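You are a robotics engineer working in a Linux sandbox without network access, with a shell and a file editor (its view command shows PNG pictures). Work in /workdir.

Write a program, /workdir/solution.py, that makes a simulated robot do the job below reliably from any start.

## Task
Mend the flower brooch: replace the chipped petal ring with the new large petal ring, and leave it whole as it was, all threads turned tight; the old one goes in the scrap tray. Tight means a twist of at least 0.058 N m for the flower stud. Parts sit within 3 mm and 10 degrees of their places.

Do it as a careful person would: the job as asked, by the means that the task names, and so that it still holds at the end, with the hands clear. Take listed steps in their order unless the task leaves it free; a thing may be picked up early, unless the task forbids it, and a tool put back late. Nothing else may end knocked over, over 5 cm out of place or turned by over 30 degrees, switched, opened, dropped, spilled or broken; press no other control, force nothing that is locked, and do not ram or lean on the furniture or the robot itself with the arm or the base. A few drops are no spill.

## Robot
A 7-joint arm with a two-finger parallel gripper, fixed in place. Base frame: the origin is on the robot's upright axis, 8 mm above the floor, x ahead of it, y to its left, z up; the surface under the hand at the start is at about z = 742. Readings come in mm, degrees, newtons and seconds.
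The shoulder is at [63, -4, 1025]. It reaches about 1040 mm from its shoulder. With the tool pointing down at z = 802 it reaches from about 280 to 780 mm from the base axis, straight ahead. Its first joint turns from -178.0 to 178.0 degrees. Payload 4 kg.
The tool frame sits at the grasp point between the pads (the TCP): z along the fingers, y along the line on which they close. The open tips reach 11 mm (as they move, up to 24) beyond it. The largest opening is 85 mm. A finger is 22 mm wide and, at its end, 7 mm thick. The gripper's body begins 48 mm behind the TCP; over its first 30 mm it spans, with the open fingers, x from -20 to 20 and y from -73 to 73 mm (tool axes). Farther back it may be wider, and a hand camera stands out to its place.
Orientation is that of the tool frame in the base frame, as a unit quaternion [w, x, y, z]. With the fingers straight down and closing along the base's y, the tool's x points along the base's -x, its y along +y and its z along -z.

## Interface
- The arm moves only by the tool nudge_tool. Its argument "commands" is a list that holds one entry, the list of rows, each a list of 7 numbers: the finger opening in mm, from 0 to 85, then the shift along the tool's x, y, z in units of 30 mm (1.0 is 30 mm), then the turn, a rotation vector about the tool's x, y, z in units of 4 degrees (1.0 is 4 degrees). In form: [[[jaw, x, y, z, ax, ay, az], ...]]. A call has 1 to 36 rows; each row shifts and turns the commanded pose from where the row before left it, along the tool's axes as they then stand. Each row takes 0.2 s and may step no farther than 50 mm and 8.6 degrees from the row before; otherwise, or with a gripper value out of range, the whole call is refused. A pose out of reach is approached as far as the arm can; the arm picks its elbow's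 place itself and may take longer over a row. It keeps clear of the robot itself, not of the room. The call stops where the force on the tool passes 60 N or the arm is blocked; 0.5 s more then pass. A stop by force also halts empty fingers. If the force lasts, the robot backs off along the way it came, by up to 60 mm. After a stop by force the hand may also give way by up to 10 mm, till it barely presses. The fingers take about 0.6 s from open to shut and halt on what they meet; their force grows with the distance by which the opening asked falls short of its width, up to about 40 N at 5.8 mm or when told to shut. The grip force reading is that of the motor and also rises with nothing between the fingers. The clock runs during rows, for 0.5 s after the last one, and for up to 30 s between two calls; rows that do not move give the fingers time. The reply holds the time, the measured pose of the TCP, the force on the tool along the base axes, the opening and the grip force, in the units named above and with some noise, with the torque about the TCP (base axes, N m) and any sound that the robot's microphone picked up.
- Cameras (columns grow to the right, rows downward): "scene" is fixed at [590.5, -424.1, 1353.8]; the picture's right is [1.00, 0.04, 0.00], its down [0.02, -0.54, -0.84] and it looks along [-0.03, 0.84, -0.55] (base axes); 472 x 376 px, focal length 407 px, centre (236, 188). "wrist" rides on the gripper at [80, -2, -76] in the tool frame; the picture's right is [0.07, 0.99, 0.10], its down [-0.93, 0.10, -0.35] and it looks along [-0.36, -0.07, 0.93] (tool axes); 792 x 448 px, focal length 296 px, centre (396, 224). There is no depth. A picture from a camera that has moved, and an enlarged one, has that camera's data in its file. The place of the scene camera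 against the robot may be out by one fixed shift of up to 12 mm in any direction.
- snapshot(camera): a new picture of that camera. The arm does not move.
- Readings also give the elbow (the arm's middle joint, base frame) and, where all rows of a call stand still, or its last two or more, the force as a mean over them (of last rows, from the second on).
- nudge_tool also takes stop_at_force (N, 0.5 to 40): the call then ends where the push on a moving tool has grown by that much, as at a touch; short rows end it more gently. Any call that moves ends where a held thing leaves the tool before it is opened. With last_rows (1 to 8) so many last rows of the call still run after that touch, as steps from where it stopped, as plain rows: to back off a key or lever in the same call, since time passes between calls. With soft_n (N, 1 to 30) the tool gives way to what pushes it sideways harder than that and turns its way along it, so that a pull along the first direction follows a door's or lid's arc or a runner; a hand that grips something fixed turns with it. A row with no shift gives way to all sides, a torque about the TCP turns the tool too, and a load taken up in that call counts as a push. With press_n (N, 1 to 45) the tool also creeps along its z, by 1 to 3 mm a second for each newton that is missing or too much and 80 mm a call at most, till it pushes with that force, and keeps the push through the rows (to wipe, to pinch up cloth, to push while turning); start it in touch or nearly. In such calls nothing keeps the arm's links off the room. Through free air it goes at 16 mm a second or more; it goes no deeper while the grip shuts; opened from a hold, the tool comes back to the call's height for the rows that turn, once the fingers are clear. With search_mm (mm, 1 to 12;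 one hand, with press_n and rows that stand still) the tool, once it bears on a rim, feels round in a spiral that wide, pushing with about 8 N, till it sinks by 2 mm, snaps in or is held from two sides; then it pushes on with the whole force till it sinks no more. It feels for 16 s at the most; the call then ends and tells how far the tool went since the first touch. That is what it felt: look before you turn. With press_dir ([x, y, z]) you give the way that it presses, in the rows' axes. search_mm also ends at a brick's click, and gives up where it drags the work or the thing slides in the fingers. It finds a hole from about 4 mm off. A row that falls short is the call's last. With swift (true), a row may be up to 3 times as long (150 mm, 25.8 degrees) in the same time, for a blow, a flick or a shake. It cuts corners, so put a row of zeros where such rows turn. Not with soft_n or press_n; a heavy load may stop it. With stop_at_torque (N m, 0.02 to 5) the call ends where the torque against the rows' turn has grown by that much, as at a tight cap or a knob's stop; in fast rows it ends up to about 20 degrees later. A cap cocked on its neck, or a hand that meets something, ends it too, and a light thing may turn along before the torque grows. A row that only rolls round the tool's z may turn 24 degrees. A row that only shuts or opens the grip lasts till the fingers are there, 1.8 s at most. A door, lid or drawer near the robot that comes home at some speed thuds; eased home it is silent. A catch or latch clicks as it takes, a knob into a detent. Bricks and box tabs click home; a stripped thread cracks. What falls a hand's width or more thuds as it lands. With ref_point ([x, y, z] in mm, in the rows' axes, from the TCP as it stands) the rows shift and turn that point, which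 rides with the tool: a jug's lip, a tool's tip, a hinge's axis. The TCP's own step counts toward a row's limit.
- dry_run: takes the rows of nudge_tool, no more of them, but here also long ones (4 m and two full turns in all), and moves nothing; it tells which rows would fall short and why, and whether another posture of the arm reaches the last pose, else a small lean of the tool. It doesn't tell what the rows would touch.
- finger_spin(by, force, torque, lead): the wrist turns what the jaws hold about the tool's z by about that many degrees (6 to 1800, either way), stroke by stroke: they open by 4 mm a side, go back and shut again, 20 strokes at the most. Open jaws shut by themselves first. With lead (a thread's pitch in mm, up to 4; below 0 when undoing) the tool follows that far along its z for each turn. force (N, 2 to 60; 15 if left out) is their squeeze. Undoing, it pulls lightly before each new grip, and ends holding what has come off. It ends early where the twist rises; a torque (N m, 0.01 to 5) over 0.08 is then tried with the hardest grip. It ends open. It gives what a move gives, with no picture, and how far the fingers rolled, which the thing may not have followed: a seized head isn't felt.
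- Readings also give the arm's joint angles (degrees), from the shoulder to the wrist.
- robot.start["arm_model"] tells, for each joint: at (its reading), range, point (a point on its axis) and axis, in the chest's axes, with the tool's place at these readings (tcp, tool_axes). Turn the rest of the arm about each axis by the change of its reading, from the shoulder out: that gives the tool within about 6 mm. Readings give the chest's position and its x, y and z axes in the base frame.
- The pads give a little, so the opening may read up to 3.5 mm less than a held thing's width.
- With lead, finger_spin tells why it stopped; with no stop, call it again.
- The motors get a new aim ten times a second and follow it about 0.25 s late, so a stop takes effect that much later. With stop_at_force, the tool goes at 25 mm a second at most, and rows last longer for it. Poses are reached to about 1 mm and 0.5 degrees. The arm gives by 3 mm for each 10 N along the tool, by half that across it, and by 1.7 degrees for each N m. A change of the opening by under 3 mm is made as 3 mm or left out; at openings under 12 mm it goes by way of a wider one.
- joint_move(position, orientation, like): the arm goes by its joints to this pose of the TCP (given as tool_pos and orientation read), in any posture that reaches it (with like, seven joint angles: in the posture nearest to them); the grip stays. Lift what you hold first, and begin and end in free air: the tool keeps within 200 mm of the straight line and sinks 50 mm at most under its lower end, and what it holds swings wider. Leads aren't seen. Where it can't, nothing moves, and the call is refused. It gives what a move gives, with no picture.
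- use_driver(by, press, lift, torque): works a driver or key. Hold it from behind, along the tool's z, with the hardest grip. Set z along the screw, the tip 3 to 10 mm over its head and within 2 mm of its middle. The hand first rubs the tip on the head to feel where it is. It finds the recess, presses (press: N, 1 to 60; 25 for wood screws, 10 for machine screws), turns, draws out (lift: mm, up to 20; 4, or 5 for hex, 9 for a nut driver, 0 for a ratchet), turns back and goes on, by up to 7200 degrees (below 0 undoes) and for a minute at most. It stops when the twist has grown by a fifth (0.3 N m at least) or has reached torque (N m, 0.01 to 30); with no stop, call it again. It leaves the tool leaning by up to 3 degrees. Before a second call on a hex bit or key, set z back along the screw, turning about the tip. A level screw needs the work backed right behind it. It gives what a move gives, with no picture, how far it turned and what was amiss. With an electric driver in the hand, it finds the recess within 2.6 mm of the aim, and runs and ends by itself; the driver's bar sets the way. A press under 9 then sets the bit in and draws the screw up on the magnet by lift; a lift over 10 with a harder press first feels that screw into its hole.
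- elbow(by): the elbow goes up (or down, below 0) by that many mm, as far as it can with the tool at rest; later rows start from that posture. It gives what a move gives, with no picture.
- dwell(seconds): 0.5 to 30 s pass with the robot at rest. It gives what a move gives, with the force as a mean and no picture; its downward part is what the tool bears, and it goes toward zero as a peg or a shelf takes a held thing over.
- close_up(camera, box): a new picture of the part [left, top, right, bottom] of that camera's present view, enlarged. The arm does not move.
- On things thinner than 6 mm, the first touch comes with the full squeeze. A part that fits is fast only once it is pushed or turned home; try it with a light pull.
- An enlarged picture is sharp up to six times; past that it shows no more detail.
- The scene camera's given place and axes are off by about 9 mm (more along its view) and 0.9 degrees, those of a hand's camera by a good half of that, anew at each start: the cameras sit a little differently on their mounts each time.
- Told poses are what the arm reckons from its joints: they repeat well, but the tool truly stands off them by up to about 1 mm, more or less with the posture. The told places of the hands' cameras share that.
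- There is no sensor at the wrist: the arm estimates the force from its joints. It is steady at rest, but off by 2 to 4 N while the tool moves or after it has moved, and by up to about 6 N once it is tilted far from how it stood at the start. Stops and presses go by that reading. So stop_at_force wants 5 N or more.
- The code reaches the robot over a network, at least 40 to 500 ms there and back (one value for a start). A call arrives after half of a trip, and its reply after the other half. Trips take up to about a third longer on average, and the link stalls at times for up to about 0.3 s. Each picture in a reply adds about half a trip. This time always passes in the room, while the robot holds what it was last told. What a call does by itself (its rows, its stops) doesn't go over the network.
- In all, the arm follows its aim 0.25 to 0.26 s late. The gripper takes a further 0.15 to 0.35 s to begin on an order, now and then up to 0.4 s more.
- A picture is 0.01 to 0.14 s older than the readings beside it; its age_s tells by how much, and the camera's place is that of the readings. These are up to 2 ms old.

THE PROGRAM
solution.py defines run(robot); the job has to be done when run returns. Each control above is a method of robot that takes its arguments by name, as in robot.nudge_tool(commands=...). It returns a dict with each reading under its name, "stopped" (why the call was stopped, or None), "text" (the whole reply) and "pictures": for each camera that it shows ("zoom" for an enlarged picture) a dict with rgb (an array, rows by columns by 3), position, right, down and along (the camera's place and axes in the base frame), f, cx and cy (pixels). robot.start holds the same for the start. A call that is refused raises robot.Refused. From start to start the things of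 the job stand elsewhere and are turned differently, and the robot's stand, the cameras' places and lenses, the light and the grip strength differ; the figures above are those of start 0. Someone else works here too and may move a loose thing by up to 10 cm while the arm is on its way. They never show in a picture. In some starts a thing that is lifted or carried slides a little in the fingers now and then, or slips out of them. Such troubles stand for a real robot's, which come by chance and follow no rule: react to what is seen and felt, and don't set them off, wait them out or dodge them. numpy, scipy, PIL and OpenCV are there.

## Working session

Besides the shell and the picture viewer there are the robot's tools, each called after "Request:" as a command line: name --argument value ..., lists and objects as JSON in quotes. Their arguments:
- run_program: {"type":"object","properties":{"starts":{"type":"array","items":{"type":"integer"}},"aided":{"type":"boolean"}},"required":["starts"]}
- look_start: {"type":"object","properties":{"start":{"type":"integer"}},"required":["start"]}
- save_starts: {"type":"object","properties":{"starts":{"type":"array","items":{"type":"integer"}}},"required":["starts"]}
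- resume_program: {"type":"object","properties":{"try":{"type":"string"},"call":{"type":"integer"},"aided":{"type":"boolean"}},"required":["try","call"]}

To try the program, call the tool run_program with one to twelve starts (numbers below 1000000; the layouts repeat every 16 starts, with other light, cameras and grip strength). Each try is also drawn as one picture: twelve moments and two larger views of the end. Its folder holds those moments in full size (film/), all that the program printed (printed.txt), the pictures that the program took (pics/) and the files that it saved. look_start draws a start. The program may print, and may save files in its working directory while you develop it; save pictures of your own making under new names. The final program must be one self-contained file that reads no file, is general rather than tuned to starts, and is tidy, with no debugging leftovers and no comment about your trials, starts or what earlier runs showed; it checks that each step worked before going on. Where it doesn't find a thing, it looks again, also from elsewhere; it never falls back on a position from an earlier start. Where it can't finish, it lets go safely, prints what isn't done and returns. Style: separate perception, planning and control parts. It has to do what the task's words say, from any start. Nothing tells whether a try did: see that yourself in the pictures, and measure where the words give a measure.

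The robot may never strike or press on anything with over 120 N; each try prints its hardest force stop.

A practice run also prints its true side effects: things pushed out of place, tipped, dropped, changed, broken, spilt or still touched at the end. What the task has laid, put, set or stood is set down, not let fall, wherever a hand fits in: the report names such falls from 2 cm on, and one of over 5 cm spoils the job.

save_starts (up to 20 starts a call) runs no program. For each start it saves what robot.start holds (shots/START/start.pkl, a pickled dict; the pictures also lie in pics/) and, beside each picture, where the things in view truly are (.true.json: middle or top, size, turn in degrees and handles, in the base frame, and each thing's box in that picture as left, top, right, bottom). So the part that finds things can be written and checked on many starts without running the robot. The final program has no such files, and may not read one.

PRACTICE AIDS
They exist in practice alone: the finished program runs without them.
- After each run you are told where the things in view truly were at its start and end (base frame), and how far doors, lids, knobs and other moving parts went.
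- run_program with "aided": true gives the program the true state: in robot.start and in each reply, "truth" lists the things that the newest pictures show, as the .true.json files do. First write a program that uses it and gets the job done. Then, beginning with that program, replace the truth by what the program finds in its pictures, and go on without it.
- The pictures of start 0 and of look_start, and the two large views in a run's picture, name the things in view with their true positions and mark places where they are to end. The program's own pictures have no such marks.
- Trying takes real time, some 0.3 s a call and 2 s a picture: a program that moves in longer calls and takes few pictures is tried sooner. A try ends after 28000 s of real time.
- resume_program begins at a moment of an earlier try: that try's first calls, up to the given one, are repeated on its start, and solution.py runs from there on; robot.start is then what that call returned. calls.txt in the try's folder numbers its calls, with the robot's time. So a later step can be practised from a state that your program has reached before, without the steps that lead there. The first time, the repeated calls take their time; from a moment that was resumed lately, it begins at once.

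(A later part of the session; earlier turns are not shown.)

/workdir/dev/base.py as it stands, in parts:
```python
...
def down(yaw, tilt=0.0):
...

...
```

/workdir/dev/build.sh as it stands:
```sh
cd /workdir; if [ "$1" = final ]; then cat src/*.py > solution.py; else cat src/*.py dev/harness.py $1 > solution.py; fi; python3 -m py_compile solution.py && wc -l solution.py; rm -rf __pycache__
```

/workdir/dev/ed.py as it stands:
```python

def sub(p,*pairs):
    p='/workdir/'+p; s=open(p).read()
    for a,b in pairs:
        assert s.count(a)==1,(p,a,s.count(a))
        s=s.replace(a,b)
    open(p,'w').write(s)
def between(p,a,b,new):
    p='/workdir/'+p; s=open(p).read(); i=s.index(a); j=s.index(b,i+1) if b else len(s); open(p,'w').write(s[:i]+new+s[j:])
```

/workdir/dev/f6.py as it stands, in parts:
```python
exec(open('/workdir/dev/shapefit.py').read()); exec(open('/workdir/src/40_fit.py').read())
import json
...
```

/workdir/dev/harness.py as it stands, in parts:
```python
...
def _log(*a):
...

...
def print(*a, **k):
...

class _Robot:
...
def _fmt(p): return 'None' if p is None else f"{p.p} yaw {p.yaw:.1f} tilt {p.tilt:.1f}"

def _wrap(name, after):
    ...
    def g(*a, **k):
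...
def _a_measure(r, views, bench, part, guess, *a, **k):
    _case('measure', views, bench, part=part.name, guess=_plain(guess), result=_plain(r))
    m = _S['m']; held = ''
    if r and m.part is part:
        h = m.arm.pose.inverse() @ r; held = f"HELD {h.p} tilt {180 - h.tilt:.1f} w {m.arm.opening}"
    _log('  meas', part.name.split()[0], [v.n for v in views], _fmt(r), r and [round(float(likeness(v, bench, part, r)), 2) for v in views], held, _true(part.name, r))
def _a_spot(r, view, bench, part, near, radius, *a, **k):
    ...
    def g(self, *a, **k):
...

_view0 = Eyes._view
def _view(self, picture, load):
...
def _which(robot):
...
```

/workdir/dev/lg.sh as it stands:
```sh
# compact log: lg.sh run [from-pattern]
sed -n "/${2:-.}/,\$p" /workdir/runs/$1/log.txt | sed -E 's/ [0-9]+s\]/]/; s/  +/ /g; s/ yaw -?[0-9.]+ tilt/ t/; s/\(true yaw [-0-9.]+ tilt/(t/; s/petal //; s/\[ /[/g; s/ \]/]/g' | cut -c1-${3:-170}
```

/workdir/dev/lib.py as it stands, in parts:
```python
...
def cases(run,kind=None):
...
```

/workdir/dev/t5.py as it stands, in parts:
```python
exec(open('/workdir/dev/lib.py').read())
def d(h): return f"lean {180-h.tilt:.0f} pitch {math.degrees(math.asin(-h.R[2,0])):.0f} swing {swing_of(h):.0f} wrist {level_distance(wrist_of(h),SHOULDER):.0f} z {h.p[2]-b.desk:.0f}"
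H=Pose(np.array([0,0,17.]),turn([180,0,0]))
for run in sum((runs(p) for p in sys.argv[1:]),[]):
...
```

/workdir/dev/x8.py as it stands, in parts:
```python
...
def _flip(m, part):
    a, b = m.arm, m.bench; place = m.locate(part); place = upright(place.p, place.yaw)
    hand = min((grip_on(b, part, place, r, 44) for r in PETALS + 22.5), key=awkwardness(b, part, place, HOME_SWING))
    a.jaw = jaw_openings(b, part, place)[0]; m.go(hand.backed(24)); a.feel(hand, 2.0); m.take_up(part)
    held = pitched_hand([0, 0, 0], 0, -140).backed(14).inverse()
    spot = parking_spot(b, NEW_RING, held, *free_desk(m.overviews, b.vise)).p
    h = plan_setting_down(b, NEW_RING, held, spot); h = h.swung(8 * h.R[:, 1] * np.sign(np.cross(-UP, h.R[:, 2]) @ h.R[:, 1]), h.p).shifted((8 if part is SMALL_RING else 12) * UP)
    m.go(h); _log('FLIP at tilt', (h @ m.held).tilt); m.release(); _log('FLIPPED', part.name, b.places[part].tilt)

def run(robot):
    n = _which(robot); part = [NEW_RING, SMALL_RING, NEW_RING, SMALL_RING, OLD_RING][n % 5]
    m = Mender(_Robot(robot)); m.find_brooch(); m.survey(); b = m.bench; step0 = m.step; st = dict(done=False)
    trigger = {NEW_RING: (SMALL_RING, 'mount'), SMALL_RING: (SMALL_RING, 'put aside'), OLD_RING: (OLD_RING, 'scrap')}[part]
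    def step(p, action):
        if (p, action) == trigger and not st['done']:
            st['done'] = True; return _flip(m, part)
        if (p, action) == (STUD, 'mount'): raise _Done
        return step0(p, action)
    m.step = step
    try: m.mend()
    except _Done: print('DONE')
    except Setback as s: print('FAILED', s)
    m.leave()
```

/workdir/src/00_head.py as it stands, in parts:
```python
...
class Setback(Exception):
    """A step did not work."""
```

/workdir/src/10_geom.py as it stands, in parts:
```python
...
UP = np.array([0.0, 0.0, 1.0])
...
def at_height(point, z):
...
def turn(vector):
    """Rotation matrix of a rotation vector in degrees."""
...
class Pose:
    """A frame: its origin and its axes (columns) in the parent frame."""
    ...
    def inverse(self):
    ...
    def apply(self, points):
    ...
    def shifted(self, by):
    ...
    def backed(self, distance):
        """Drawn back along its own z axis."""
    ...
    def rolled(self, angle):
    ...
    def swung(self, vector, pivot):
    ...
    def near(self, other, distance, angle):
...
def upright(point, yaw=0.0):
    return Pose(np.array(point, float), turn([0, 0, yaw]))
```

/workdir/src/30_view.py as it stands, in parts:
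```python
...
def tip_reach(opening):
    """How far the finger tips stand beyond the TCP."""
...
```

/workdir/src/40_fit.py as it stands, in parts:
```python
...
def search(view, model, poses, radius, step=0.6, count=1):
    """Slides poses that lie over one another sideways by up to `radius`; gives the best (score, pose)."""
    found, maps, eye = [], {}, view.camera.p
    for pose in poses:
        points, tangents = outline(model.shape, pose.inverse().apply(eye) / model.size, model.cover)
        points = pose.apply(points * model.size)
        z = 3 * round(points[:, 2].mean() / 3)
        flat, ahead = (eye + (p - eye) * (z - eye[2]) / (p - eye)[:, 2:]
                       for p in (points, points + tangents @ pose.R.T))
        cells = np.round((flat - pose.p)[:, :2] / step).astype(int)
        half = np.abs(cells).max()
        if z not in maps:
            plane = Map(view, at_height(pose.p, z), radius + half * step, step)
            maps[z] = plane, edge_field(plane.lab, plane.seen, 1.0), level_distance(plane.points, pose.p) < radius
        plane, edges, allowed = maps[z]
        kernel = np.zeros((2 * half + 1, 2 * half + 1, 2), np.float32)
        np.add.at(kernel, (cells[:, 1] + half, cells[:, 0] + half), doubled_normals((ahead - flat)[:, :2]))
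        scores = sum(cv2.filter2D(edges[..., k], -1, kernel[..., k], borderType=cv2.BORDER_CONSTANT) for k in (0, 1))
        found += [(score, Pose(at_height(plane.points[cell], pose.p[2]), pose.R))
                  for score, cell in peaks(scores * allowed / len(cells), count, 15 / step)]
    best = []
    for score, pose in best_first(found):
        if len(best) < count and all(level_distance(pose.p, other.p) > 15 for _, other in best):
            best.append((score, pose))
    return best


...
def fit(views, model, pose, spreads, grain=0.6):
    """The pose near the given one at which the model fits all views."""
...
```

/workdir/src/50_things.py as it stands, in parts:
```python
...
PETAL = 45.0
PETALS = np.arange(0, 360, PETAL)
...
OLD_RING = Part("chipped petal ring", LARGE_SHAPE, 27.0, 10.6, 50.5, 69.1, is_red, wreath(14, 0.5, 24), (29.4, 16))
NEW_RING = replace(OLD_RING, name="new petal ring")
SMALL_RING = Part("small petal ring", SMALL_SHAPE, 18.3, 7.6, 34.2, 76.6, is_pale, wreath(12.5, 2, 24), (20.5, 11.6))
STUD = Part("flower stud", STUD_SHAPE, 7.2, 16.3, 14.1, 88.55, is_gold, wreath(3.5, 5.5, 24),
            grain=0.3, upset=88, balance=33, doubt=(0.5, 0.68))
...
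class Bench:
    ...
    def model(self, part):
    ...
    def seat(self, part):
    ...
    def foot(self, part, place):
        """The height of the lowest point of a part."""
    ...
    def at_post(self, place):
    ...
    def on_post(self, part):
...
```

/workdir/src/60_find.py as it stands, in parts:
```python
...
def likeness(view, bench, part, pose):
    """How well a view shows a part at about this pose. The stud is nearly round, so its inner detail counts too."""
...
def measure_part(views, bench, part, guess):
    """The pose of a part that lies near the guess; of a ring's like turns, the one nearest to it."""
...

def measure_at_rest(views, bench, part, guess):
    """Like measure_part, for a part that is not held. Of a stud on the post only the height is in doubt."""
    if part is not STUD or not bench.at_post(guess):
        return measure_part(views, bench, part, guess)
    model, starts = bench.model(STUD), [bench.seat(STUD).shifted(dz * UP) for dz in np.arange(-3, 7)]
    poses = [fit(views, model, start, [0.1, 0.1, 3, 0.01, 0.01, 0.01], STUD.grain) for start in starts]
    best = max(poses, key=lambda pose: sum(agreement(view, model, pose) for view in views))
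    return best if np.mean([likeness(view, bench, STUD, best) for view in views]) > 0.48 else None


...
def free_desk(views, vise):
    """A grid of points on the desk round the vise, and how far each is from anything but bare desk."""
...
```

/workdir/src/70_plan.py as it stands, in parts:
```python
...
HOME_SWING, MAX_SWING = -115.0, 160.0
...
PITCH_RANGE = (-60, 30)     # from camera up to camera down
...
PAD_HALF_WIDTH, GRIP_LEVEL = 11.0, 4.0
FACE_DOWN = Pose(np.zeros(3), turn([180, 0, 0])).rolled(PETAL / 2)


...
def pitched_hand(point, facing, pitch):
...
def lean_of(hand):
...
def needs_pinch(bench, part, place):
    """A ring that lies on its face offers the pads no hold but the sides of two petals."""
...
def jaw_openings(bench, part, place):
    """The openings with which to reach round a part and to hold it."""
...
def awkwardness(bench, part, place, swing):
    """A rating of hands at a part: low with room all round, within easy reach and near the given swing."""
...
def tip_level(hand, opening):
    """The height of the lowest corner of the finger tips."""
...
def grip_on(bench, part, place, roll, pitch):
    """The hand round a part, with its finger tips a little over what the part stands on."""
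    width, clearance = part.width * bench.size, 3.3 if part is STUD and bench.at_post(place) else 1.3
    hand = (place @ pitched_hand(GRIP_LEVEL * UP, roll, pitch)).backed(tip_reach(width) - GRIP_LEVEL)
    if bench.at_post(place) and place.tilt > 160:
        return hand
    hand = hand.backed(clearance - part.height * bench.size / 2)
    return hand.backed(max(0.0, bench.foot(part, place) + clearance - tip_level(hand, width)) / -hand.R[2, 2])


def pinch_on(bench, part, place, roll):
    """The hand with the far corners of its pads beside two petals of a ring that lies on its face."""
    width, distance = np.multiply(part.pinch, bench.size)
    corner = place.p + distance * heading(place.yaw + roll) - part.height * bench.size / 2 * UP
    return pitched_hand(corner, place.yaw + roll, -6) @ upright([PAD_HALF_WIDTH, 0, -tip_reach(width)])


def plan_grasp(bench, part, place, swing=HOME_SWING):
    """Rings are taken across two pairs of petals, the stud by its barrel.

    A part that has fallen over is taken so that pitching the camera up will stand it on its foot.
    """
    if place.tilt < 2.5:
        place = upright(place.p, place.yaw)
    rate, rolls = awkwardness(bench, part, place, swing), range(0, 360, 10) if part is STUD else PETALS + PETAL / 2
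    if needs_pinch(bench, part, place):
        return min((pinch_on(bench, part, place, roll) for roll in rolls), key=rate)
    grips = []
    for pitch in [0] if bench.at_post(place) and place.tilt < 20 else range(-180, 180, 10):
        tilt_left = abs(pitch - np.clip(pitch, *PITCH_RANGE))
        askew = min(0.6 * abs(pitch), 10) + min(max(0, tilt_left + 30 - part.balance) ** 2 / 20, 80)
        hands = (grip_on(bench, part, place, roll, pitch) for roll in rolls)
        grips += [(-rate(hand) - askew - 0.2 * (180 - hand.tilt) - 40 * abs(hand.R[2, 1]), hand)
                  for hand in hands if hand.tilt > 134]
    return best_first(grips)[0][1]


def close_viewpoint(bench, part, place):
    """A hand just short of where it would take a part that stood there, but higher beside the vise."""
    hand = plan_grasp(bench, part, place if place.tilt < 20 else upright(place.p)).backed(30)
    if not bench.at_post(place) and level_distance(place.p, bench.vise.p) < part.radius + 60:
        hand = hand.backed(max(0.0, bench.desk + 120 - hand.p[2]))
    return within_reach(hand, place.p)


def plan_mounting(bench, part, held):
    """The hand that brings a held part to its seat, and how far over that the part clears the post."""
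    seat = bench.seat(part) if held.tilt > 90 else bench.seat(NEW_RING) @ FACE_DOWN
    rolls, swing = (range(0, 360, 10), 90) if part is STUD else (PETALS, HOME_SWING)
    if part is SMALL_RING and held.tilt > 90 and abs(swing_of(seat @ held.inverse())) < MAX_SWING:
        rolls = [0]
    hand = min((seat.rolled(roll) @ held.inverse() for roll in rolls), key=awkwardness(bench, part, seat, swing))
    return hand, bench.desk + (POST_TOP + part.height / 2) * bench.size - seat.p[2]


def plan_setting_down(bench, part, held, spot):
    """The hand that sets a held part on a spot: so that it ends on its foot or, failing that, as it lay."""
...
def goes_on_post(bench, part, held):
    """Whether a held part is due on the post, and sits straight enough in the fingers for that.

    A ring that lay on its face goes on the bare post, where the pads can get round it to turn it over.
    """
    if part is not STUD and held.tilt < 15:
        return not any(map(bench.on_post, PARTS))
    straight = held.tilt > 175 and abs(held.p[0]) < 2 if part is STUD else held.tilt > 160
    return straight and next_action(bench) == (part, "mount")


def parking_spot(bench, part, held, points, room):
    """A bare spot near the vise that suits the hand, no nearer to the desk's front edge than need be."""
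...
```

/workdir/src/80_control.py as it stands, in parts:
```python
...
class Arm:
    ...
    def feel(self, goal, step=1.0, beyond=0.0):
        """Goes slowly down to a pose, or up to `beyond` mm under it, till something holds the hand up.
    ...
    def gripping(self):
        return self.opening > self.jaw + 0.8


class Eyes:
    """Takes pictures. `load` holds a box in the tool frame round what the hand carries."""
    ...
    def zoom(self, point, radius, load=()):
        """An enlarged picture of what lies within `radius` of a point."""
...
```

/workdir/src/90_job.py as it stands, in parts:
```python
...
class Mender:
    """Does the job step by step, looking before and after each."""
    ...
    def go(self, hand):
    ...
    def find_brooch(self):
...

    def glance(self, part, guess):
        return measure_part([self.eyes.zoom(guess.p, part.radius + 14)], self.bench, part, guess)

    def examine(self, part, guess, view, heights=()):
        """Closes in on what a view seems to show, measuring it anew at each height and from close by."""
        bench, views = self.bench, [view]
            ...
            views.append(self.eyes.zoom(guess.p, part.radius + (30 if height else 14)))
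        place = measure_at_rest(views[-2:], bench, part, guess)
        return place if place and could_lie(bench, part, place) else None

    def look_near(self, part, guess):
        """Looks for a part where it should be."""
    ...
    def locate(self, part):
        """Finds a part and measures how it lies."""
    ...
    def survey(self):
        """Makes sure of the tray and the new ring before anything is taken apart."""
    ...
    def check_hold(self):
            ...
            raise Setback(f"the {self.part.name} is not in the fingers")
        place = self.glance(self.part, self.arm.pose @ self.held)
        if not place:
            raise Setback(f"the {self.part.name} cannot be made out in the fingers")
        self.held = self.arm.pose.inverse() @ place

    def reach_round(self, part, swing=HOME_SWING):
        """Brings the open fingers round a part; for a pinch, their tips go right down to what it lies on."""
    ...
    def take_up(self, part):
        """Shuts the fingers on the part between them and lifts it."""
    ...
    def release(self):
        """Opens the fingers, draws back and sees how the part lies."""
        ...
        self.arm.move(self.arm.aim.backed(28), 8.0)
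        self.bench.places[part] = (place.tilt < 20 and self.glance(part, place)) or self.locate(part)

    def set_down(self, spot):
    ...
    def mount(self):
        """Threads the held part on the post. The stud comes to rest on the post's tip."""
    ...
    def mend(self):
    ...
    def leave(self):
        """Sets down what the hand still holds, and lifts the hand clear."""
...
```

```bash
cd /workdir && python3 - <<'E'
exec(open('dev/ed.py').read())
sub('src/40_fit.py',("cells = np.round((flat - pose.p)[:, :2] / step).astype(int)","cells = np.round((flat - pose.p)[:, :2] / step).clip(-150, 150).astype(int)"))
sub('src/80_control.py',("return self.opening > self.jaw + 0.8","return abs(self.opening - self.jaw) > 0.8"))
sub('src/10_geom.py',('''    return Pose(np.array(point, float), turn([0, 0, yaw]))
''','''    return Pose(np.array(point, float), turn([0, 0, yaw]))


UPSIDE_DOWN = Pose(np.zeros(3), turn([180, 0, 0]))
'''))
sub('src/70_plan.py',("FACE_DOWN = Pose(np.zeros(3), turn([180, 0, 0])).rolled(PETAL / 2)\n",""),
 ("bench.seat(NEW_RING) @ FACE_DOWN","(bench.seat(NEW_RING) @ UPSIDE_DOWN).rolled(PETAL / 2)"),
 ("def pinch_on(bench, part, place, roll):","def pinch_on(bench, part, place, roll, pitch):"),("place.yaw + roll, -6)","place.yaw + roll, pitch)"),
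 ("        return min((pinch_on(bench, part, place, roll) for roll in rolls), key=rate)\n","""        hands = [pinch_on(bench, part, place, roll, pitch) for roll in rolls for pitch in (-6, -13, -20)]
        return min(hands, key=lambda hand: rate(hand) - 0.2 * hand.tilt)
"""),
 ("held.tilt < 15","held.tilt < 35"))
between('src/70_plan.py','def plan_grasp','def close_viewpoint','''def flaws(bench, part, place, hand, pitch):
    """Grows as a grip is shallow or leans, or leaves too much pitching to stand the part on its foot."""
    depth = tip_reach(part.width * bench.size) - (hand.inverse() @ place).apply(GRIP_LEVEL * UP)[2]
    tilt_left = abs(pitch - np.clip(pitch, *PITCH_RANGE))
    askew = min(0.6 * abs(pitch), 10) + min(max(0, tilt_left + 30 - part.balance) ** 2 / 20, 80)
    return askew + 4 * max(0, 5 - depth) ** 2 + 0.2 * (180 - hand.tilt) + 40 * abs(hand.R[2, 1])


def plan_grasp(bench, part, place, swing=HOME_SWING):
    """Rings are taken across two pairs of petals, the stud by its barrel."""
    if place.tilt < 2.5:
        place = upright(place.p, place.yaw)
    rate, rolls = awkwardness(bench, part, place, swing), range(0, 360, 10) if part is STUD else PETALS + PETAL / 2
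    if needs_pinch(bench, part, place):
        hands = [pinch_on(bench, part, place, roll, pitch) for roll in rolls for pitch in (-6, -13, -20)]
        return min(hands, key=lambda hand: rate(hand) - 0.2 * hand.tilt)
    pitches = [0] if bench.at_post(place) and place.tilt < 20 else range(-180, 180, 10)
    grips = [(grip_on(bench, part, place, roll, pitch), pitch) for roll in rolls for pitch in pitches]
    grips = [(hand, pitch) for hand, pitch in grips if hand.tilt > 134]
    return min(grips, key=lambda grip: rate(grip[0]) + flaws(bench, part, place, *grip))[0]


''')
between('src/60_find.py','def measure_at_rest','    model, starts =','''def measure_held(view, bench, part, guess):
    """Like measure_part, in the tool frame. The view is turned as if the hand pointed down."""
    view.camera, view.tool = UPSIDE_DOWN @ view.tool.inverse() @ view.camera, UPSIDE_DOWN
    place = measure_part([view], bench, part, UPSIDE_DOWN @ guess)
    return place and UPSIDE_DOWN @ place


def right_way_up(views, bench, ring, pose):
    """A ring has the same outline either way up: this pose or its twin, whichever the views show better."""
    twin = fit(views, bench.model(ring), pose @ UPSIDE_DOWN.shifted(0.7 * ring.height * UP), [3, 3, 3, 6, 6, 6])
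    scores = [likeness(views[-1], bench, ring, rival) + 0.02 * (rival.tilt < 90) for rival in (pose, twin)]
    return pose if scores[0] >= scores[1] else twin


def measure_at_rest(views, bench, part, guess):
    """Like measure_part, for a part that is not held. Of a stud on the post only the height is in doubt."""
    if part is not STUD:
        pose = measure_part(views, bench, part, guess)
        return pose and right_way_up(views, bench, part, pose)
    if not bench.at_post(guess):
        return measure_part(views, bench, part, guess)
''')
between('src/90_job.py','    def glance','    def examine','')
sub('src/90_job.py',('''        place = self.glance(self.part, self.arm.pose @ self.held)
        if not place:
            raise Setback(f"the {self.part.name} cannot be made out in the fingers")
        self.held = self.arm.pose.inverse() @ place
''','''        view = self.eyes.zoom((self.arm.pose @ self.held).p, self.part.radius + 14)
        held = measure_held(view, self.bench, self.part, self.held)
        if not held:
            raise Setback(f"the {self.part.name} cannot be made out in the fingers")
        self.held = held
'''),('''        self.bench.places[part] = (place.tilt < 20 and self.glance(part, place)) or self.locate(part)
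''','''        seen = place.tilt < 10 and measure_part([self.eyes.zoom(place.p, part.radius + 14)], self.bench, part, place)
        self.bench.places[part] = seen if seen and seen.near(place, 4, 10) else self.locate(part)
'''))
sub('dev/harness.py',("""        h = m.arm.pose.inverse() @ r; held =""","""        h = UPSIDE_DOWN @ r; sc = [round(float(likeness(views[0], bench, part, r)), 2)]; r = m.arm.pose @ h; held ="""),
 ("r and [round(float(likeness(v, bench, part, r)), 2) for v in views], held","r and (sc if held else [round(float(likeness(v, bench, part, r)), 2) for v in views]), held"),
 ("_view0 = Eyes._view","_wrap('right_way_up', lambda r, views, bench, ring, pose: r is not pose and _log('  TWIN', _fmt(r), round(likeness(views[-1], bench, ring, r), 2)))\n_view0 = Eyes._view"))
sub('dev/t5.py',("exec(open('/workdir/dev/lib.py').read())\n","exec(open('/workdir/dev/lib.py').read())\nFACE_DOWN=UPSIDE_DOWN.rolled(22.5)\n"))
sub('dev/x8.py',("grip_on(b, part, place, r, 44)","grip_on(b, part, place, r, 28 if part is SMALL_RING else 40)"),
 ("h = h.swung(8 * h.R[:, 1]","h = h.swung((22 if part is SMALL_RING else 12) * h.R[:, 1]"),("(8 if part is SMALL_RING else 12) * UP","(30 if part is SMALL_RING else 16) * UP"),
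 ("SMALL_RING: (SMALL_RING, 'put aside')","SMALL_RING: (OLD_RING, 'scrap')"))
E
cat > dev/t24.py <<'E'
exec(open('/workdir/dev/lib.py').read())
for c in cases('034_start1','measure'):
    if c['part'] is SMALL_RING and c['views'][-1] in (165,187,255,345):
        b=c['bench']; p=c['result']; b.places[SMALL_RING]=p; h=plan_grasp(b,SMALL_RING,p); k=h.inverse()@p
        print(h.p,lean_of(h),k.p,180-k.tilt,awkwardness(b,SMALL_RING,p,-115)(h),tip_level(h,34)-b.desk)
E
python3 dev/t24.py; sh dev/build.sh dev/x8.py
```

```text
[512.47 333.95 785.09] [-20.79  10.07   0.  ] [ 0.    0.   22.56] 0.0 19.191615010415433 1.3144535437938885
[512.35 333.96 785.46] [-21.43  10.25   0.  ] [-0.    0.   22.63] 0.0 15.434216582786883 1.6659679102225482
[510.27 333.8  783.95] [-20.61   9.47   0.  ] [ 0.    0.   22.66] 0.0 32.839926309515626 0.049855863344191675
[500.64 333.84 785.43] [-19.25  -3.68   0.  ] [ 0.    0.   23.28] 0.0 18.21341937061692 0.7965672233398209
1805 solution.py
```

```bash
cd /workdir && python3 - <<'E'
exec(open('dev/ed.py').read())
sub('src/70_plan.py',("""    return hand.backed(max(0.0, bench.foot(part, place) + clearance - tip_level(hand, width)) / -hand.R[2, 2])""","""    floor = max(bench.desk, bench.foot(part, place)) + clearance
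    return hand.backed(max(0.0, floor - tip_level(hand, width)) / -hand.R[2, 2])"""))
E
sh dev/build.sh dev/x8.py
```

```text
1806 solution.py
```

Request:
run_program --starts '[1,4,12,13]' --aided true

```text
start 1: the program ran to its end; ended at 705 s after 261 calls; force stops 0; side effects: none; picture: runs/035_start1/film.png
truly, at the start (base frame, mm): brooch vise middle [501.0, 263.0, 803.0], turned -77.0 degrees; large petal ring middle [667.0, 141.0, 775.0], turned 61.0 degrees; small petal ring middle [501.0, 263.0, 838.0], turned -77.0 degrees; flower stud middle [501.0, 263.0, 850.0], turned -77.0 degrees; chipped petal ring middle [501.0, 263.0, 830.0], turned -77.0 degrees; brooch scrap top [384.0, 412.0, 762.0], turned -70.0 degrees; scrap tray middle [384.0, 412.0, 769.0], turned -70.0 degrees; petal holder middle [650.0, 147.0, 767.0], turned -16.0 degrees
truly, at the end (base frame, mm): brooch vise middle [501.0, 263.0, 803.0], turned -77.0 degrees; large petal ring middle [501.0, 263.0, 830.0], turned 148.0 degrees; small petal ring middle [502.0, 262.0, 838.0], turned -77.0 degrees; flower stud middle [517.0, 391.0, 767.0], turned 131.0 degrees; chipped petal ring middle [384.0, 411.0, 768.0], turned 13.0 degrees; brooch scrap top [384.0, 412.0, 762.0], turned -70.0 degrees; petal holder middle [650.0, 147.0, 767.0], turned -16.0 degrees; scrap tray middle [384.0, 412.0, 769.0], turned -70.0 degrees; label printer print button middle [752.0, 599.0, 846.0], slid to -0.0 (shut 0.0, open 2.0)
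truly, parts that move: label printer print button slides from 0 (shut) to 2 (open) mm: -0 at the start, -0 to -0 on the way, -0 at the end; label printer power button slides from 0 (shut) to 2 (open) mm: -0 at the start, -0 to -0 on the way, -0 at the end; label printer lid turns from 0 (shut) to 100 (open) degrees: -0 at the start, -0 to -0 on the way, -0 at the end; code scanner power button slides from 0 (shut) to 2 (open) mm: -0 at the start, -0 to -0 on the way, -0 at the end
DONE

start 4: the program crashed; ended at 513 s after 176 calls; force stops 0; side effects: none; picture: runs/035_start4/film.png
truly, at the start (base frame, mm): brooch vise middle [511.0, 437.0, 795.0], turned -91.0 degrees; large petal ring middle [647.0, 244.0, 768.0], turned -29.0 degrees; small petal ring middle [511.0, 437.0, 828.0], turned -91.0 degrees; flower stud middle [511.0, 437.0, 840.0], turned -91.0 degrees; chipped petal ring middle [511.0, 437.0, 820.0], turned -91.0 degrees; brooch scrap top [331.0, 502.0, 755.0], turned -55.0 degrees; petal holder middle [646.0, 258.0, 760.0], turned -35.0 degrees; scrap tray middle [331.0, 502.0, 762.0], turned -55.0 degrees
truly, at the end (base frame, mm): brooch vise middle [511.0, 437.0, 795.0], turned -91.0 degrees; large petal ring middle [511.0, 436.0, 820.0], turned -1.0 degrees; small petal ring middle [448.0, 493.0, 756.0], turned -168.0 degrees; flower stud middle [457.0, 551.0, 760.0], turned 121.0 degrees; chipped petal ring middle [331.0, 501.0, 761.0], turned -157.0 degrees; brooch scrap top [331.0, 502.0, 755.0], turned -55.0 degrees; scrap tray middle [331.0, 502.0, 762.0], turned -55.0 degrees; petal holder middle [646.0, 258.0, 760.0], turned -35.0 degrees; label printer power button middle [649.0, 764.0,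 839.0], slid to -0.0 (shut 0.0, open 2.0); leaflet middle [851.0, 596.0, 946.0], turned -39.0 degrees; label printer middle [687.0, 756.0, 794.0], turned -39.0 degrees; label printer lid middle [722.0, 800.0, 849.0], turned to -0.0 degrees (shut 0.0, open 100.0)
truly, parts that move: label printer print button slides from 0 (shut) to 2 (open) mm: -0 at the start, -0 to -0 on the way, -0 at the end; label printer power button slides from 0 (shut) to 2 (open) mm: -0 at the start, -0 to -0 on the way, -0 at the end; label printer lid turns from 0 (shut) to 100 (open) degrees: -0 at the start, -0 to -0 on the way, -0 at the end; code scanner power button slides from 0 (shut) to 2 (open) mm: -0 at the start, -0 to -0 on the way, -0 at the end
Traceback (most recent call last):
  File "solution.py", line 1803, in run
    try: m.mend()
         ~~~~~~^^
  File "solution.py", line 1593, in mend
    self.step(*todo)
    ~~~~~~~~~^^^^^^^
  File "solution.py", line 1801, in step
    return step0(p, action)
  File "solution.py", line 1559, in step
    self.locate(part)
    ~~~~~~~~~~~^^^^^^
  File "solution.py", line 1407, in locate
    bench.places[part] = self.look_near(part, bench.places[part]) or self.hunt(part, bench.places[part].p)
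                                              ~~~~~~~~~~~~^^^^^^
KeyError: Part(name='small petal ring', shape=[<<run_path>.Lobe object at 0x7ff421d4dd50>, <<run_path>.Lobe object at 0x7ff421d4df50>, <<run_path>.Lobe object at 0x7ff42173d6d0>, <<run_path>.Lobe object at 0x7ff42173d7c0>, <<run_path>.Lobe object at 0x7ff421739710>, <<run_path>.Lobe object at 0x7ff4217399b0>, <<run_path>.Lobe object at 0x7ff421d46b60>, <<run_path>.Lobe object at 0x7ff42172a450>, <<run_path>.Rim object at 0x7ff421731310>, <<run_path>.Rim object at 0x7ff421cdf360>, <<run_path>.Barrel object at 0x7ff421731450>], radius=18.3, height=7.6, width=34.2, seat=76.6, colour=<function is_pale at 0x7ff421765300>, skin=array([[ 12.5,   0. ,   2. ],
       [ 12.1,   3.2,   2. ],
       [ 10.8,   6.2,   2. ],
       [  8.8,   8.8,   2. ],
       [  6.3,  10.8,   2. ],
       [  3.2,  12.1,   2. ],
       [  0. ,  12.5,   2. ],
       [ -3.2,  12.1,   2. ],
       [ -6.2,  10.8,   2. ],
       [ -8.8,   8.8,   2. ],
       [-10.8,   6.2,   2. ],
       [-12.1,   3.2,   2. ],
       [-12.5,   0. ,   2. ],
       [-12.1,  -3.2,   2. ],
       [-10.8,  -6.3,   2. ],
       [ -8.8,  -8.8,   2. ],
       [ -6.3, -10.8,   2. ],
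       [ -3.2, -12.1,   2. ],
       [ -0. , -12.5,   2. ],
       [  3.2, -12.1,   2. ],
       [  6.3, -10.8,   2. ],
       [  8.8,  -8.8,   2. ],
       [ 10.8,  -6.3,   2. ],
       [ 12.1,  -3.2,   2. ]]), pinch=(20.5, 11.6), grain=0.6, upset=180, balance=92, doubt=(0.47, 0.67))

start 12: the program ran to its end; ended at 564 s after 238 calls; force stops 0; side effects: none; picture: runs/035_start12/film.png
truly, at the start (base frame, mm): brooch vise middle [497.0, 170.0, 794.0], turned -92.0 degrees; large petal ring middle [603.0, 77.0, 767.0], turned 32.0 degrees; small petal ring middle [497.0, 170.0, 827.0], turned -92.0 degrees; flower stud middle [497.0, 170.0, 840.0], turned 85.0 degrees; chipped petal ring middle [497.0, 170.0, 820.0], turned -92.0 degrees; brooch scrap top [346.0, 380.0, 755.0], turned -29.0 degrees; scrap tray middle [346.0, 380.0, 762.0], turned -29.0 degrees
truly, at the end (base frame, mm): brooch vise middle [497.0, 170.0, 794.0], turned -92.0 degrees; large petal ring middle [497.0, 170.0, 820.0], turned -2.0 degrees; small petal ring middle [497.0, 170.0, 827.0], turned -92.0 degrees; flower stud middle [470.0, 313.0, 758.0], turned -94.0 degrees; chipped petal ring middle [345.0, 379.0, 760.0], turned -67.0 degrees; brooch scrap top [346.0, 380.0, 755.0], turned -29.0 degrees; petal holder middle [651.0, 73.0, 759.0], turned -51.0 degrees; scrap tray middle [346.0, 380.0, 762.0], turned -29.0 degrees; leaflet middle [885.0, 339.0, 945.0], turned -50.0 degrees
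truly, parts that move: label printer power button slides from 0 (shut) to 2 (open) mm: -0 at the start, -0 to -0 on the way, -0 at the end; code scanner power button slides from 0 (shut) to 2 (open) mm: -0 at the start, -0 to -0 on the way, -0 at the end; label printer lid turns from 0 (shut) to 100 (open) degrees: -0 at the start, -0 to -0 on the way, -0 at the end
Trying again: a part slipped from the fingers.
DONE

start 13: the program crashed; ended at 346 s after 93 calls; force stops 0; side effects: brooch small is still touched; picture: runs/035_start13/film.png
truly, at the start (base frame, mm): brooch vise middle [612.0, 333.0, 798.0], turned -18.0 degrees; large petal ring middle [676.0, 132.0, 769.0], turned -8.0 degrees; small petal ring middle [612.0, 333.0, 831.0], turned -18.0 degrees; flower stud middle [612.0, 333.0, 844.0], turned -18.0 degrees; chipped petal ring middle [612.0, 333.0, 824.0], turned -18.0 degrees; brooch scrap top [437.0, 470.0, 757.0], turned -26.0 degrees
truly, at the end (base frame, mm): brooch vise middle [612.0, 333.0, 798.0], turned -18.0 degrees; large petal ring middle [676.0, 132.0, 769.0], turned -8.0 degrees; small petal ring middle [611.0, 334.0, 863.0], turned -18.0 degrees; flower stud middle [574.0, 451.0, 762.0], turned 162.0 degrees; chipped petal ring middle [612.0, 333.0, 824.0], turned -18.0 degrees; brooch scrap top [437.0, 470.0, 757.0], turned -26.0 degrees; petal holder middle [703.0, 181.0, 762.0], turned -74.0 degrees; scrap tray middle [437.0, 470.0, 764.0], turned -26.0 degrees; label printer power button middle [801.0, 616.0, 841.0], slid to -0.0 (shut 0.0, open 2.0); leaflet middle [960.0, 406.0, 948.0], turned -52.0 degrees; label printer middle [837.0, 600.0, 796.0], turned -52.0 degrees; label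 printer lid middle [881.0, 634.0, 851.0], turned to -0.0 degrees (shut 0.0, open 100.0)
truly, parts that move: label printer power button slides from 0 (shut) to 2 (open) mm: -0 at the start, -0 to -0 on the way, -0 at the end; label printer lid turns from 0 (shut) to 100 (open) degrees: -0 at the start, -0 to -0 on the way, -0 at the end; code scanner power button slides from 0 (shut) to 2 (open) mm: -0 at the start, -0 to -0 on the way, -0 at the end; label printer print button slides from 0 (shut) to 2 (open) mm: -0 at the start, -0 to -0 on the way, -0 at the end
Traceback (most recent call last):
  File "solution.py", line 1803, in run
    try: m.mend()
         ~~~~~~^^
  File "solution.py", line 1593, in mend
    self.step(*todo)
    ~~~~~~~~~^^^^^^^
  File "solution.py", line 1799, in step
    st['done'] = True; return _flip(m, part)
                              ~~~~~^^^^^^^^^
  File "solution.py", line 1785, in _flip
    a, b = m.arm, m.bench; place = m.locate(part); place = upright(place.p, place.yaw)
                                   ~~~~~~~~^^^^^^
  File "solution.py", line 1407, in locate
    bench.places[part] = self.look_near(part, bench.places[part]) or self.hunt(part, bench.places[part].p)
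                                              ~~~~~~~~~~~~^^^^^^
KeyError: Part(name='small petal ring', shape=[<<run_path>.Lobe object at 0x7f0fbc6edd50>, <<run_path>.Lobe object at 0x7f0fbc6edf50>, <<run_path>.Lobe object at 0x7f0fbc0f96d0>, <<run_path>.Lobe object at 0x7f0fbc0f97c0>, <<run_path>.Lobe object at 0x7f0fbc0f5630>, <<run_path>.Lobe object at 0x7f0fbc0f58d0>, <<run_path>.Lobe object at 0x7f0fbc6e6b60>, <<run_path>.Lobe object at 0x7f0fbc0e6450>, <<run_path>.Rim object at 0x7f0fbc0ed310>, <<run_path>.Rim object at 0x7f0fbc67f360>, <<run_path>.Barrel object at 0x7f0fbc0ed450>], radius=18.3, height=7.6, width=34.2, seat=76.6, colour=<function is_pale at 0x7f0fbc121300>, skin=array([[ 12.5,   0. ,   2. ],
       [ 12.1,   3.2,   2. ],
       [ 10.8,   6.2,   2. ],
       [  8.8,   8.8,   2. ],
       [  6.3,  10.8,   2. ],
       [  3.2,  12.1,   2. ],
       [  0. ,  12.5,   2. ],
       [ -3.2,  12.1,   2. ],
       [ -6.2,  10.8,   2. ],
       [ -8.8,   8.8,   2. ],
       [-10.8,   6.2,   2. ],
       [-12.1,   3.2,   2. ],
       [-12.5,   0. ,   2. ],
       [-12.1,  -3.2,   2. ],
       [-10.8,  -6.3,   2. ],
       [ -8.8,  -8.8,   2. ],
       [ -6.3, -10.8,   2. ],
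       [ -3.2, -12.1,   2. ],
       [ -0. , -12.5,   2. ],
       [  3.2, -12.1,   2. ],
       [  6.3, -10.8,   2. ],
       [  8.8,  -8.8,   2. ],
       [ 10.8,  -6.3,   2. ],
       [ 12.1,  -3.2,   2. ]]), pinch=(20.5, 11.6), grain=0.6, upset=180, balance=92, doubt=(0.47, 0.67))
```

```bash
cd /workdir && sed -i "s/and not st\['done'\]:/and not st['done'] and not m.part:/" dev/x8.py; sh dev/lg.sh 035_start1 'FLIP at' 150 | grep -v "vise\|still" | head -42; grep -n -B6 -A8 "slipped" runs/035_start12/log.txt | cut -c1-170; grep FLIP runs/035_start4/log.txt
```

```text
[176] FLIP at tilt 112.80919051626094
[181] spot new 181 45 [] TRUE [649.0, 330.0, 764.0] t 0
[181] meas new [181] None None TRUE [649.0, 330.0, 764.0] t 0
[181] HUNT new ring [596.1 351.4 801.5]
[185] spot new 185 220 ['0.67 [648.3 329.6 763.2] 0'] TRUE [649.0, 330.0, 764.0] t 0
[189] meas new [185] [649. 329.6 763.3] t 0.8 [0.79] ERR [-0. -0.4 -0.7] yaw -0.4 (t 0)
[192] meas new [185, 192] [649.1 329.4 763.1] t 0.6 [0.79, 0.83] ERR [0.1 -0.6 -0.9] yaw -0.2 (t 0)
[194] meas new [192, 194] [648.9 329.3 764.3] t 1.0 [0.83, 0.84] ERR [-0.1 -0.7 0.3] yaw -0.0 (t 0)
[198] meas new [194, 198] [649. 329.6 764.4] t 0.9 [0.85, 0.86] ERR [-0. -0.4 0.4] yaw -0.1 (t 0)
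[198] FLIPPED new ring 0.9389205969906975
[201] meas new [201] [648.8 329.4 763.6] t 0.4 [0.81] ERR [-0.2 -0.6 -0.4] yaw -0.1 (t 0)
[205] meas new [201, 205] [648.8 329.3 764.5] t 1.1 [0.81, 0.85] ERR [-0.2 -0.7 0.5] yaw -0.1 (t 0)
[211] feel 0 -> -0.1 calls 2 F [1.3, 0.0, -0.4]
[211] TAKE_UP new ring
[214] meas new [214] [648.1 330.1 795.4] t 0.5 [0.83] HELD [-1.2 0.1 17.6] tilt 0.6 w 52.6 ERR [0.1 0.1 0.4] yaw -0.1 (t 0)
[214] MOUNT
[221] meas new [221] [502.5 261.4 872.] t 0.5 [0.8] HELD [-1.1 -0.4 18.1] tilt 1.0 w 52.6 ERR [0.5 -0.6 -0.] yaw -0.4 (t 0)
[228] feel 5 -> -0.5 calls 1 F [1.3, -0.5, 1.2]
[231] meas new [231] [500.9 262.6 829.9] t 0.6 [0.77] ERR [-0.1 -0.4 -0.1] yaw 0.1 (t 0)
[234] meas small [234] [629.4 275. 762.3] t 0.1 [0.93] ERR [0.4 -1. 0.3] yaw -0.2 (t 0)
[237] meas small [234, 237] [629.3 275. 762.6] t 0.5 [0.93, 0.94] ERR [0.3 -1. 0.6] yaw -0.2 (t 0)
[242] TAKE_UP small ring
[245] meas small [245] [629.3 276.3 793.6] t 0.7 [0.87] HELD [-1. 0.2 21.3] tilt 0.7 w 35.6 ERR [0.3 0.3 -0.4] yaw -0.2 (t 0)
[245] MOUNT
[252] meas small [252] [502.1 261.4 871.4] t 0.3 [0.85] HELD [-0.8 -0. 20.6] tilt 0.6 w 35.6 ERR [0.1 0.4 -0.6] yaw -0.4 (t 1)
[257] feel 5 -> -0.2 calls 1 F [-1.5, 0.8, 1.3]
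[260] meas small [260] [501.8 262.1 837.7] t 0.1 [0.87] ERR [-0.2 0.1 -0.3] yaw 0.1 (t 0)
[260] >> DONE
[260] LEAVE
19-[50 185s] UNSCREW
20-[57 253s] spin {'by': -1800, 'lead': -0.7, 'force': 25} -840.0 5 it has come off its thread and is still held 14.1 []
21-[57 253s] TAKE_UP flower stud
22-[60 257s]   meas flower [60] [496.2 169.7 880. ] yaw -91.8 tilt 0.0 [0.69] HELD [ 0.3 -0.3 19.5] tilt 0.6 w 14.1 ERR [ 0.2 -0.3 -0. ] yaw -14.8 (true yaw -32.0 tilt 0)
23-[60 257s] SET_DOWN [490.9 295.9 750.6]
24-[62 267s]    ! nudge_tool stopped in row 4: the held thing left the tool; the commanded pose is now the measured one []
25:[62 267s] >> Trying again: a part slipped from the fingers.
26-[62 267s] RECOVER
27-[66 273s]   meas flower [66] None None  TRUE [470.0, 313.0, 758.0] yaw -94.0 tilt 87
28-[66 273s]   meas flower [66] [470.6 313.1 757.7] yaw -86.2 tilt 87.1 [0.67]  ERR [ 0.6  0.1 -0.3] yaw 7.8 (true yaw -94.0 tilt 87)
29-[69 284s]   meas flower [66, 69] [470.5 313.  757.9] yaw -86.2 tilt 87.1 [0.67, 0.71]  ERR [ 0.5  0.  -0.1] yaw 7.8 (true yaw -94.0 tilt 87)
30-[72 288s]   meas small [72] [496.4 170.  827.5] yaw -91.8 tilt 0.2 [0.93]  ERR [ 0.4 -1.   0.5] yaw 0.2 (true yaw -92.0 tilt 0)
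31-[72 288s]   TWIN [496.4 169.9 832.6] yaw -91.8 tilt 177.1 0.95
32-[75 292s]   meas small [72, 75] [496.4 170.  833. ] yaw -91.8 tilt 179.1 [0.93, 0.74]  ERR [ 0.4 -1.   6. ] yaw 0.2 (true yaw -92.0 tilt 0)
33-[75 292s]   TWIN [496.4 170.  827.6] yaw -91.8 tilt 0.6 0.89
[110 397s] FLIP at tilt 111.59316249329132
[119 423s] FLIPPED chipped petal ring 0.38369594541554153
```

```bash
cd /workdir && python3 - <<'E'
exec(open('dev/ed.py').read())
sub('src/60_find.py',('''    if part is not STUD:
        pose = measure_part(views, bench, part, guess)
        return pose and right_way_up(views, bench, part, pose)
    if not bench.at_post(guess):
''','''    if part is not STUD or not bench.at_post(guess):
'''))
sub('src/90_job.py',('''        place = measure_at_rest(views[-2:], bench, part, guess)
        return place if''','''        place = measure_at_rest(views[-2:], bench, part, guess)
        if place and part is not STUD:
            place = right_way_up(views[-2:], bench, part, place)
        return place if'''))
E
cat > dev/x8.py <<'E'

class _Done(Exception): pass

def _flip(m, part):
    a, b = m.arm, m.bench
    if not b.on_post(part):
        seat = part.seat; part.seat = 67.6 if part is SMALL_RING else seat; g = globals(); f = g['goes_on_post']; g['goes_on_post'] = lambda *a: True
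        try: m.locate(part); m.reach_round(part); m.take_up(part); m.mount()
        finally: part.seat = seat; g['goes_on_post'] = f
    place = m.locate(part); place = upright(place.p, place.yaw)
    hand = min((grip_on(b, part, place, r, 44) for r in PETALS + 22.5), key=awkwardness(b, part, place, HOME_SWING))
    a.jaw = jaw_openings(b, part, place)[0]; m.go(hand.backed(24)); a.feel(hand, 2.0); m.take_up(part)
    held = pitched_hand([0, 0, 0], 0, -140).backed(14).inverse()
    spot = parking_spot(b, NEW_RING, held, *free_desk(m.overviews, b.vise)).p
    h = plan_setting_down(b, NEW_RING, held, spot); h = h.swung(24 * h.R[:, 1] * np.sign(np.cross(-UP, h.R[:, 2]) @ h.R[:, 1]), h.p); h = Pose(at_height(h.p, b.desk + 58), h.R)
    h = min((h.swung(k * UP, spot) for k in range(0, 360, 10)), key=awkwardness(b, part, upright(spot), HOME_SWING))
    m.go(h); _log('FLIP at tilt', (h @ m.held).tilt); m.release(); _log('FLIPPED', part.name, b.places[part].tilt)

def run(robot):
    n = _which(robot); part = [NEW_RING, SMALL_RING][n % 2]
    m = Mender(_Robot(robot)); m.find_brooch(); m.survey(); b = m.bench; step0 = m.step; st = dict(done=0)
    def step(p, action):
        if (p, action) == (NEW_RING, 'mount') and st['done'] < 3 and not m.part:
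            st['done'] += 1; _flip(m, part)
            if b.places[part].tilt > 150: st['done'] = 9
            return
        if (p, action) == (STUD, 'mount') and not m.part: raise _Done
        return step0(p, action)
    m.step = step
    try: m.mend()
    except _Done: print('DONE')
    except Setback as s: print('FAILED', s)
    except Exception: print(_tb.format_exc()[-700:][:500])
    m.leave()
E
sh dev/build.sh dev/x8.py; python3 - <<'E'
import numpy as np,pickle,glob,re
T=np.array([[380.6, 318.7], [337.5, 312.3], [459.8, 8.9], [541.8, 41.2], [415.9, 280.9], [444.4, 51.2], [462.7, -63.0], [335.0, 314.3], [281.7, 323.8], [252.4, 383.8], [532.7, -108.6], [411.8, -100.5], [343.9, 308.8], [430.6, -63.0], [474.3, 264.1], [406.1, 318.7]])
for f in sorted(glob.glob('runs/03[45]_*/trace.txt')):
    l=open(f).readline(); p=eval(re.search(r'\[[-0-9.]+, (\[.*?\])',l)[1]); print(f,p,np.linalg.norm(T-p[:2],axis=1).argmin())
E
```

```text
1813 solution.py
runs/034_start0/trace.txt [380.6, 318.8, 1001.8] 0
runs/034_start1/trace.txt [337.7, 312.2, 1015.0] 1
runs/034_start12/trace.txt [343.9, 308.8, 1031.9] 12
runs/034_start13/trace.txt [430.7, -63.0, 1109.7] 13
runs/034_start3/trace.txt [541.7, 41.0, 1003.3] 3
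runs/034_start4/trace.txt [416.0, 281.0, 1075.7] 4
runs/035_start1/trace.txt [336.2, 313.8, 1017.9] 7
runs/035_start12/trace.txt [343.9, 308.8, 1031.9] 12
runs/035_start13/trace.txt [430.7, -63.0, 1109.7] 13
runs/035_start4/trace.txt [416.0, 281.0, 1075.7] 4
```

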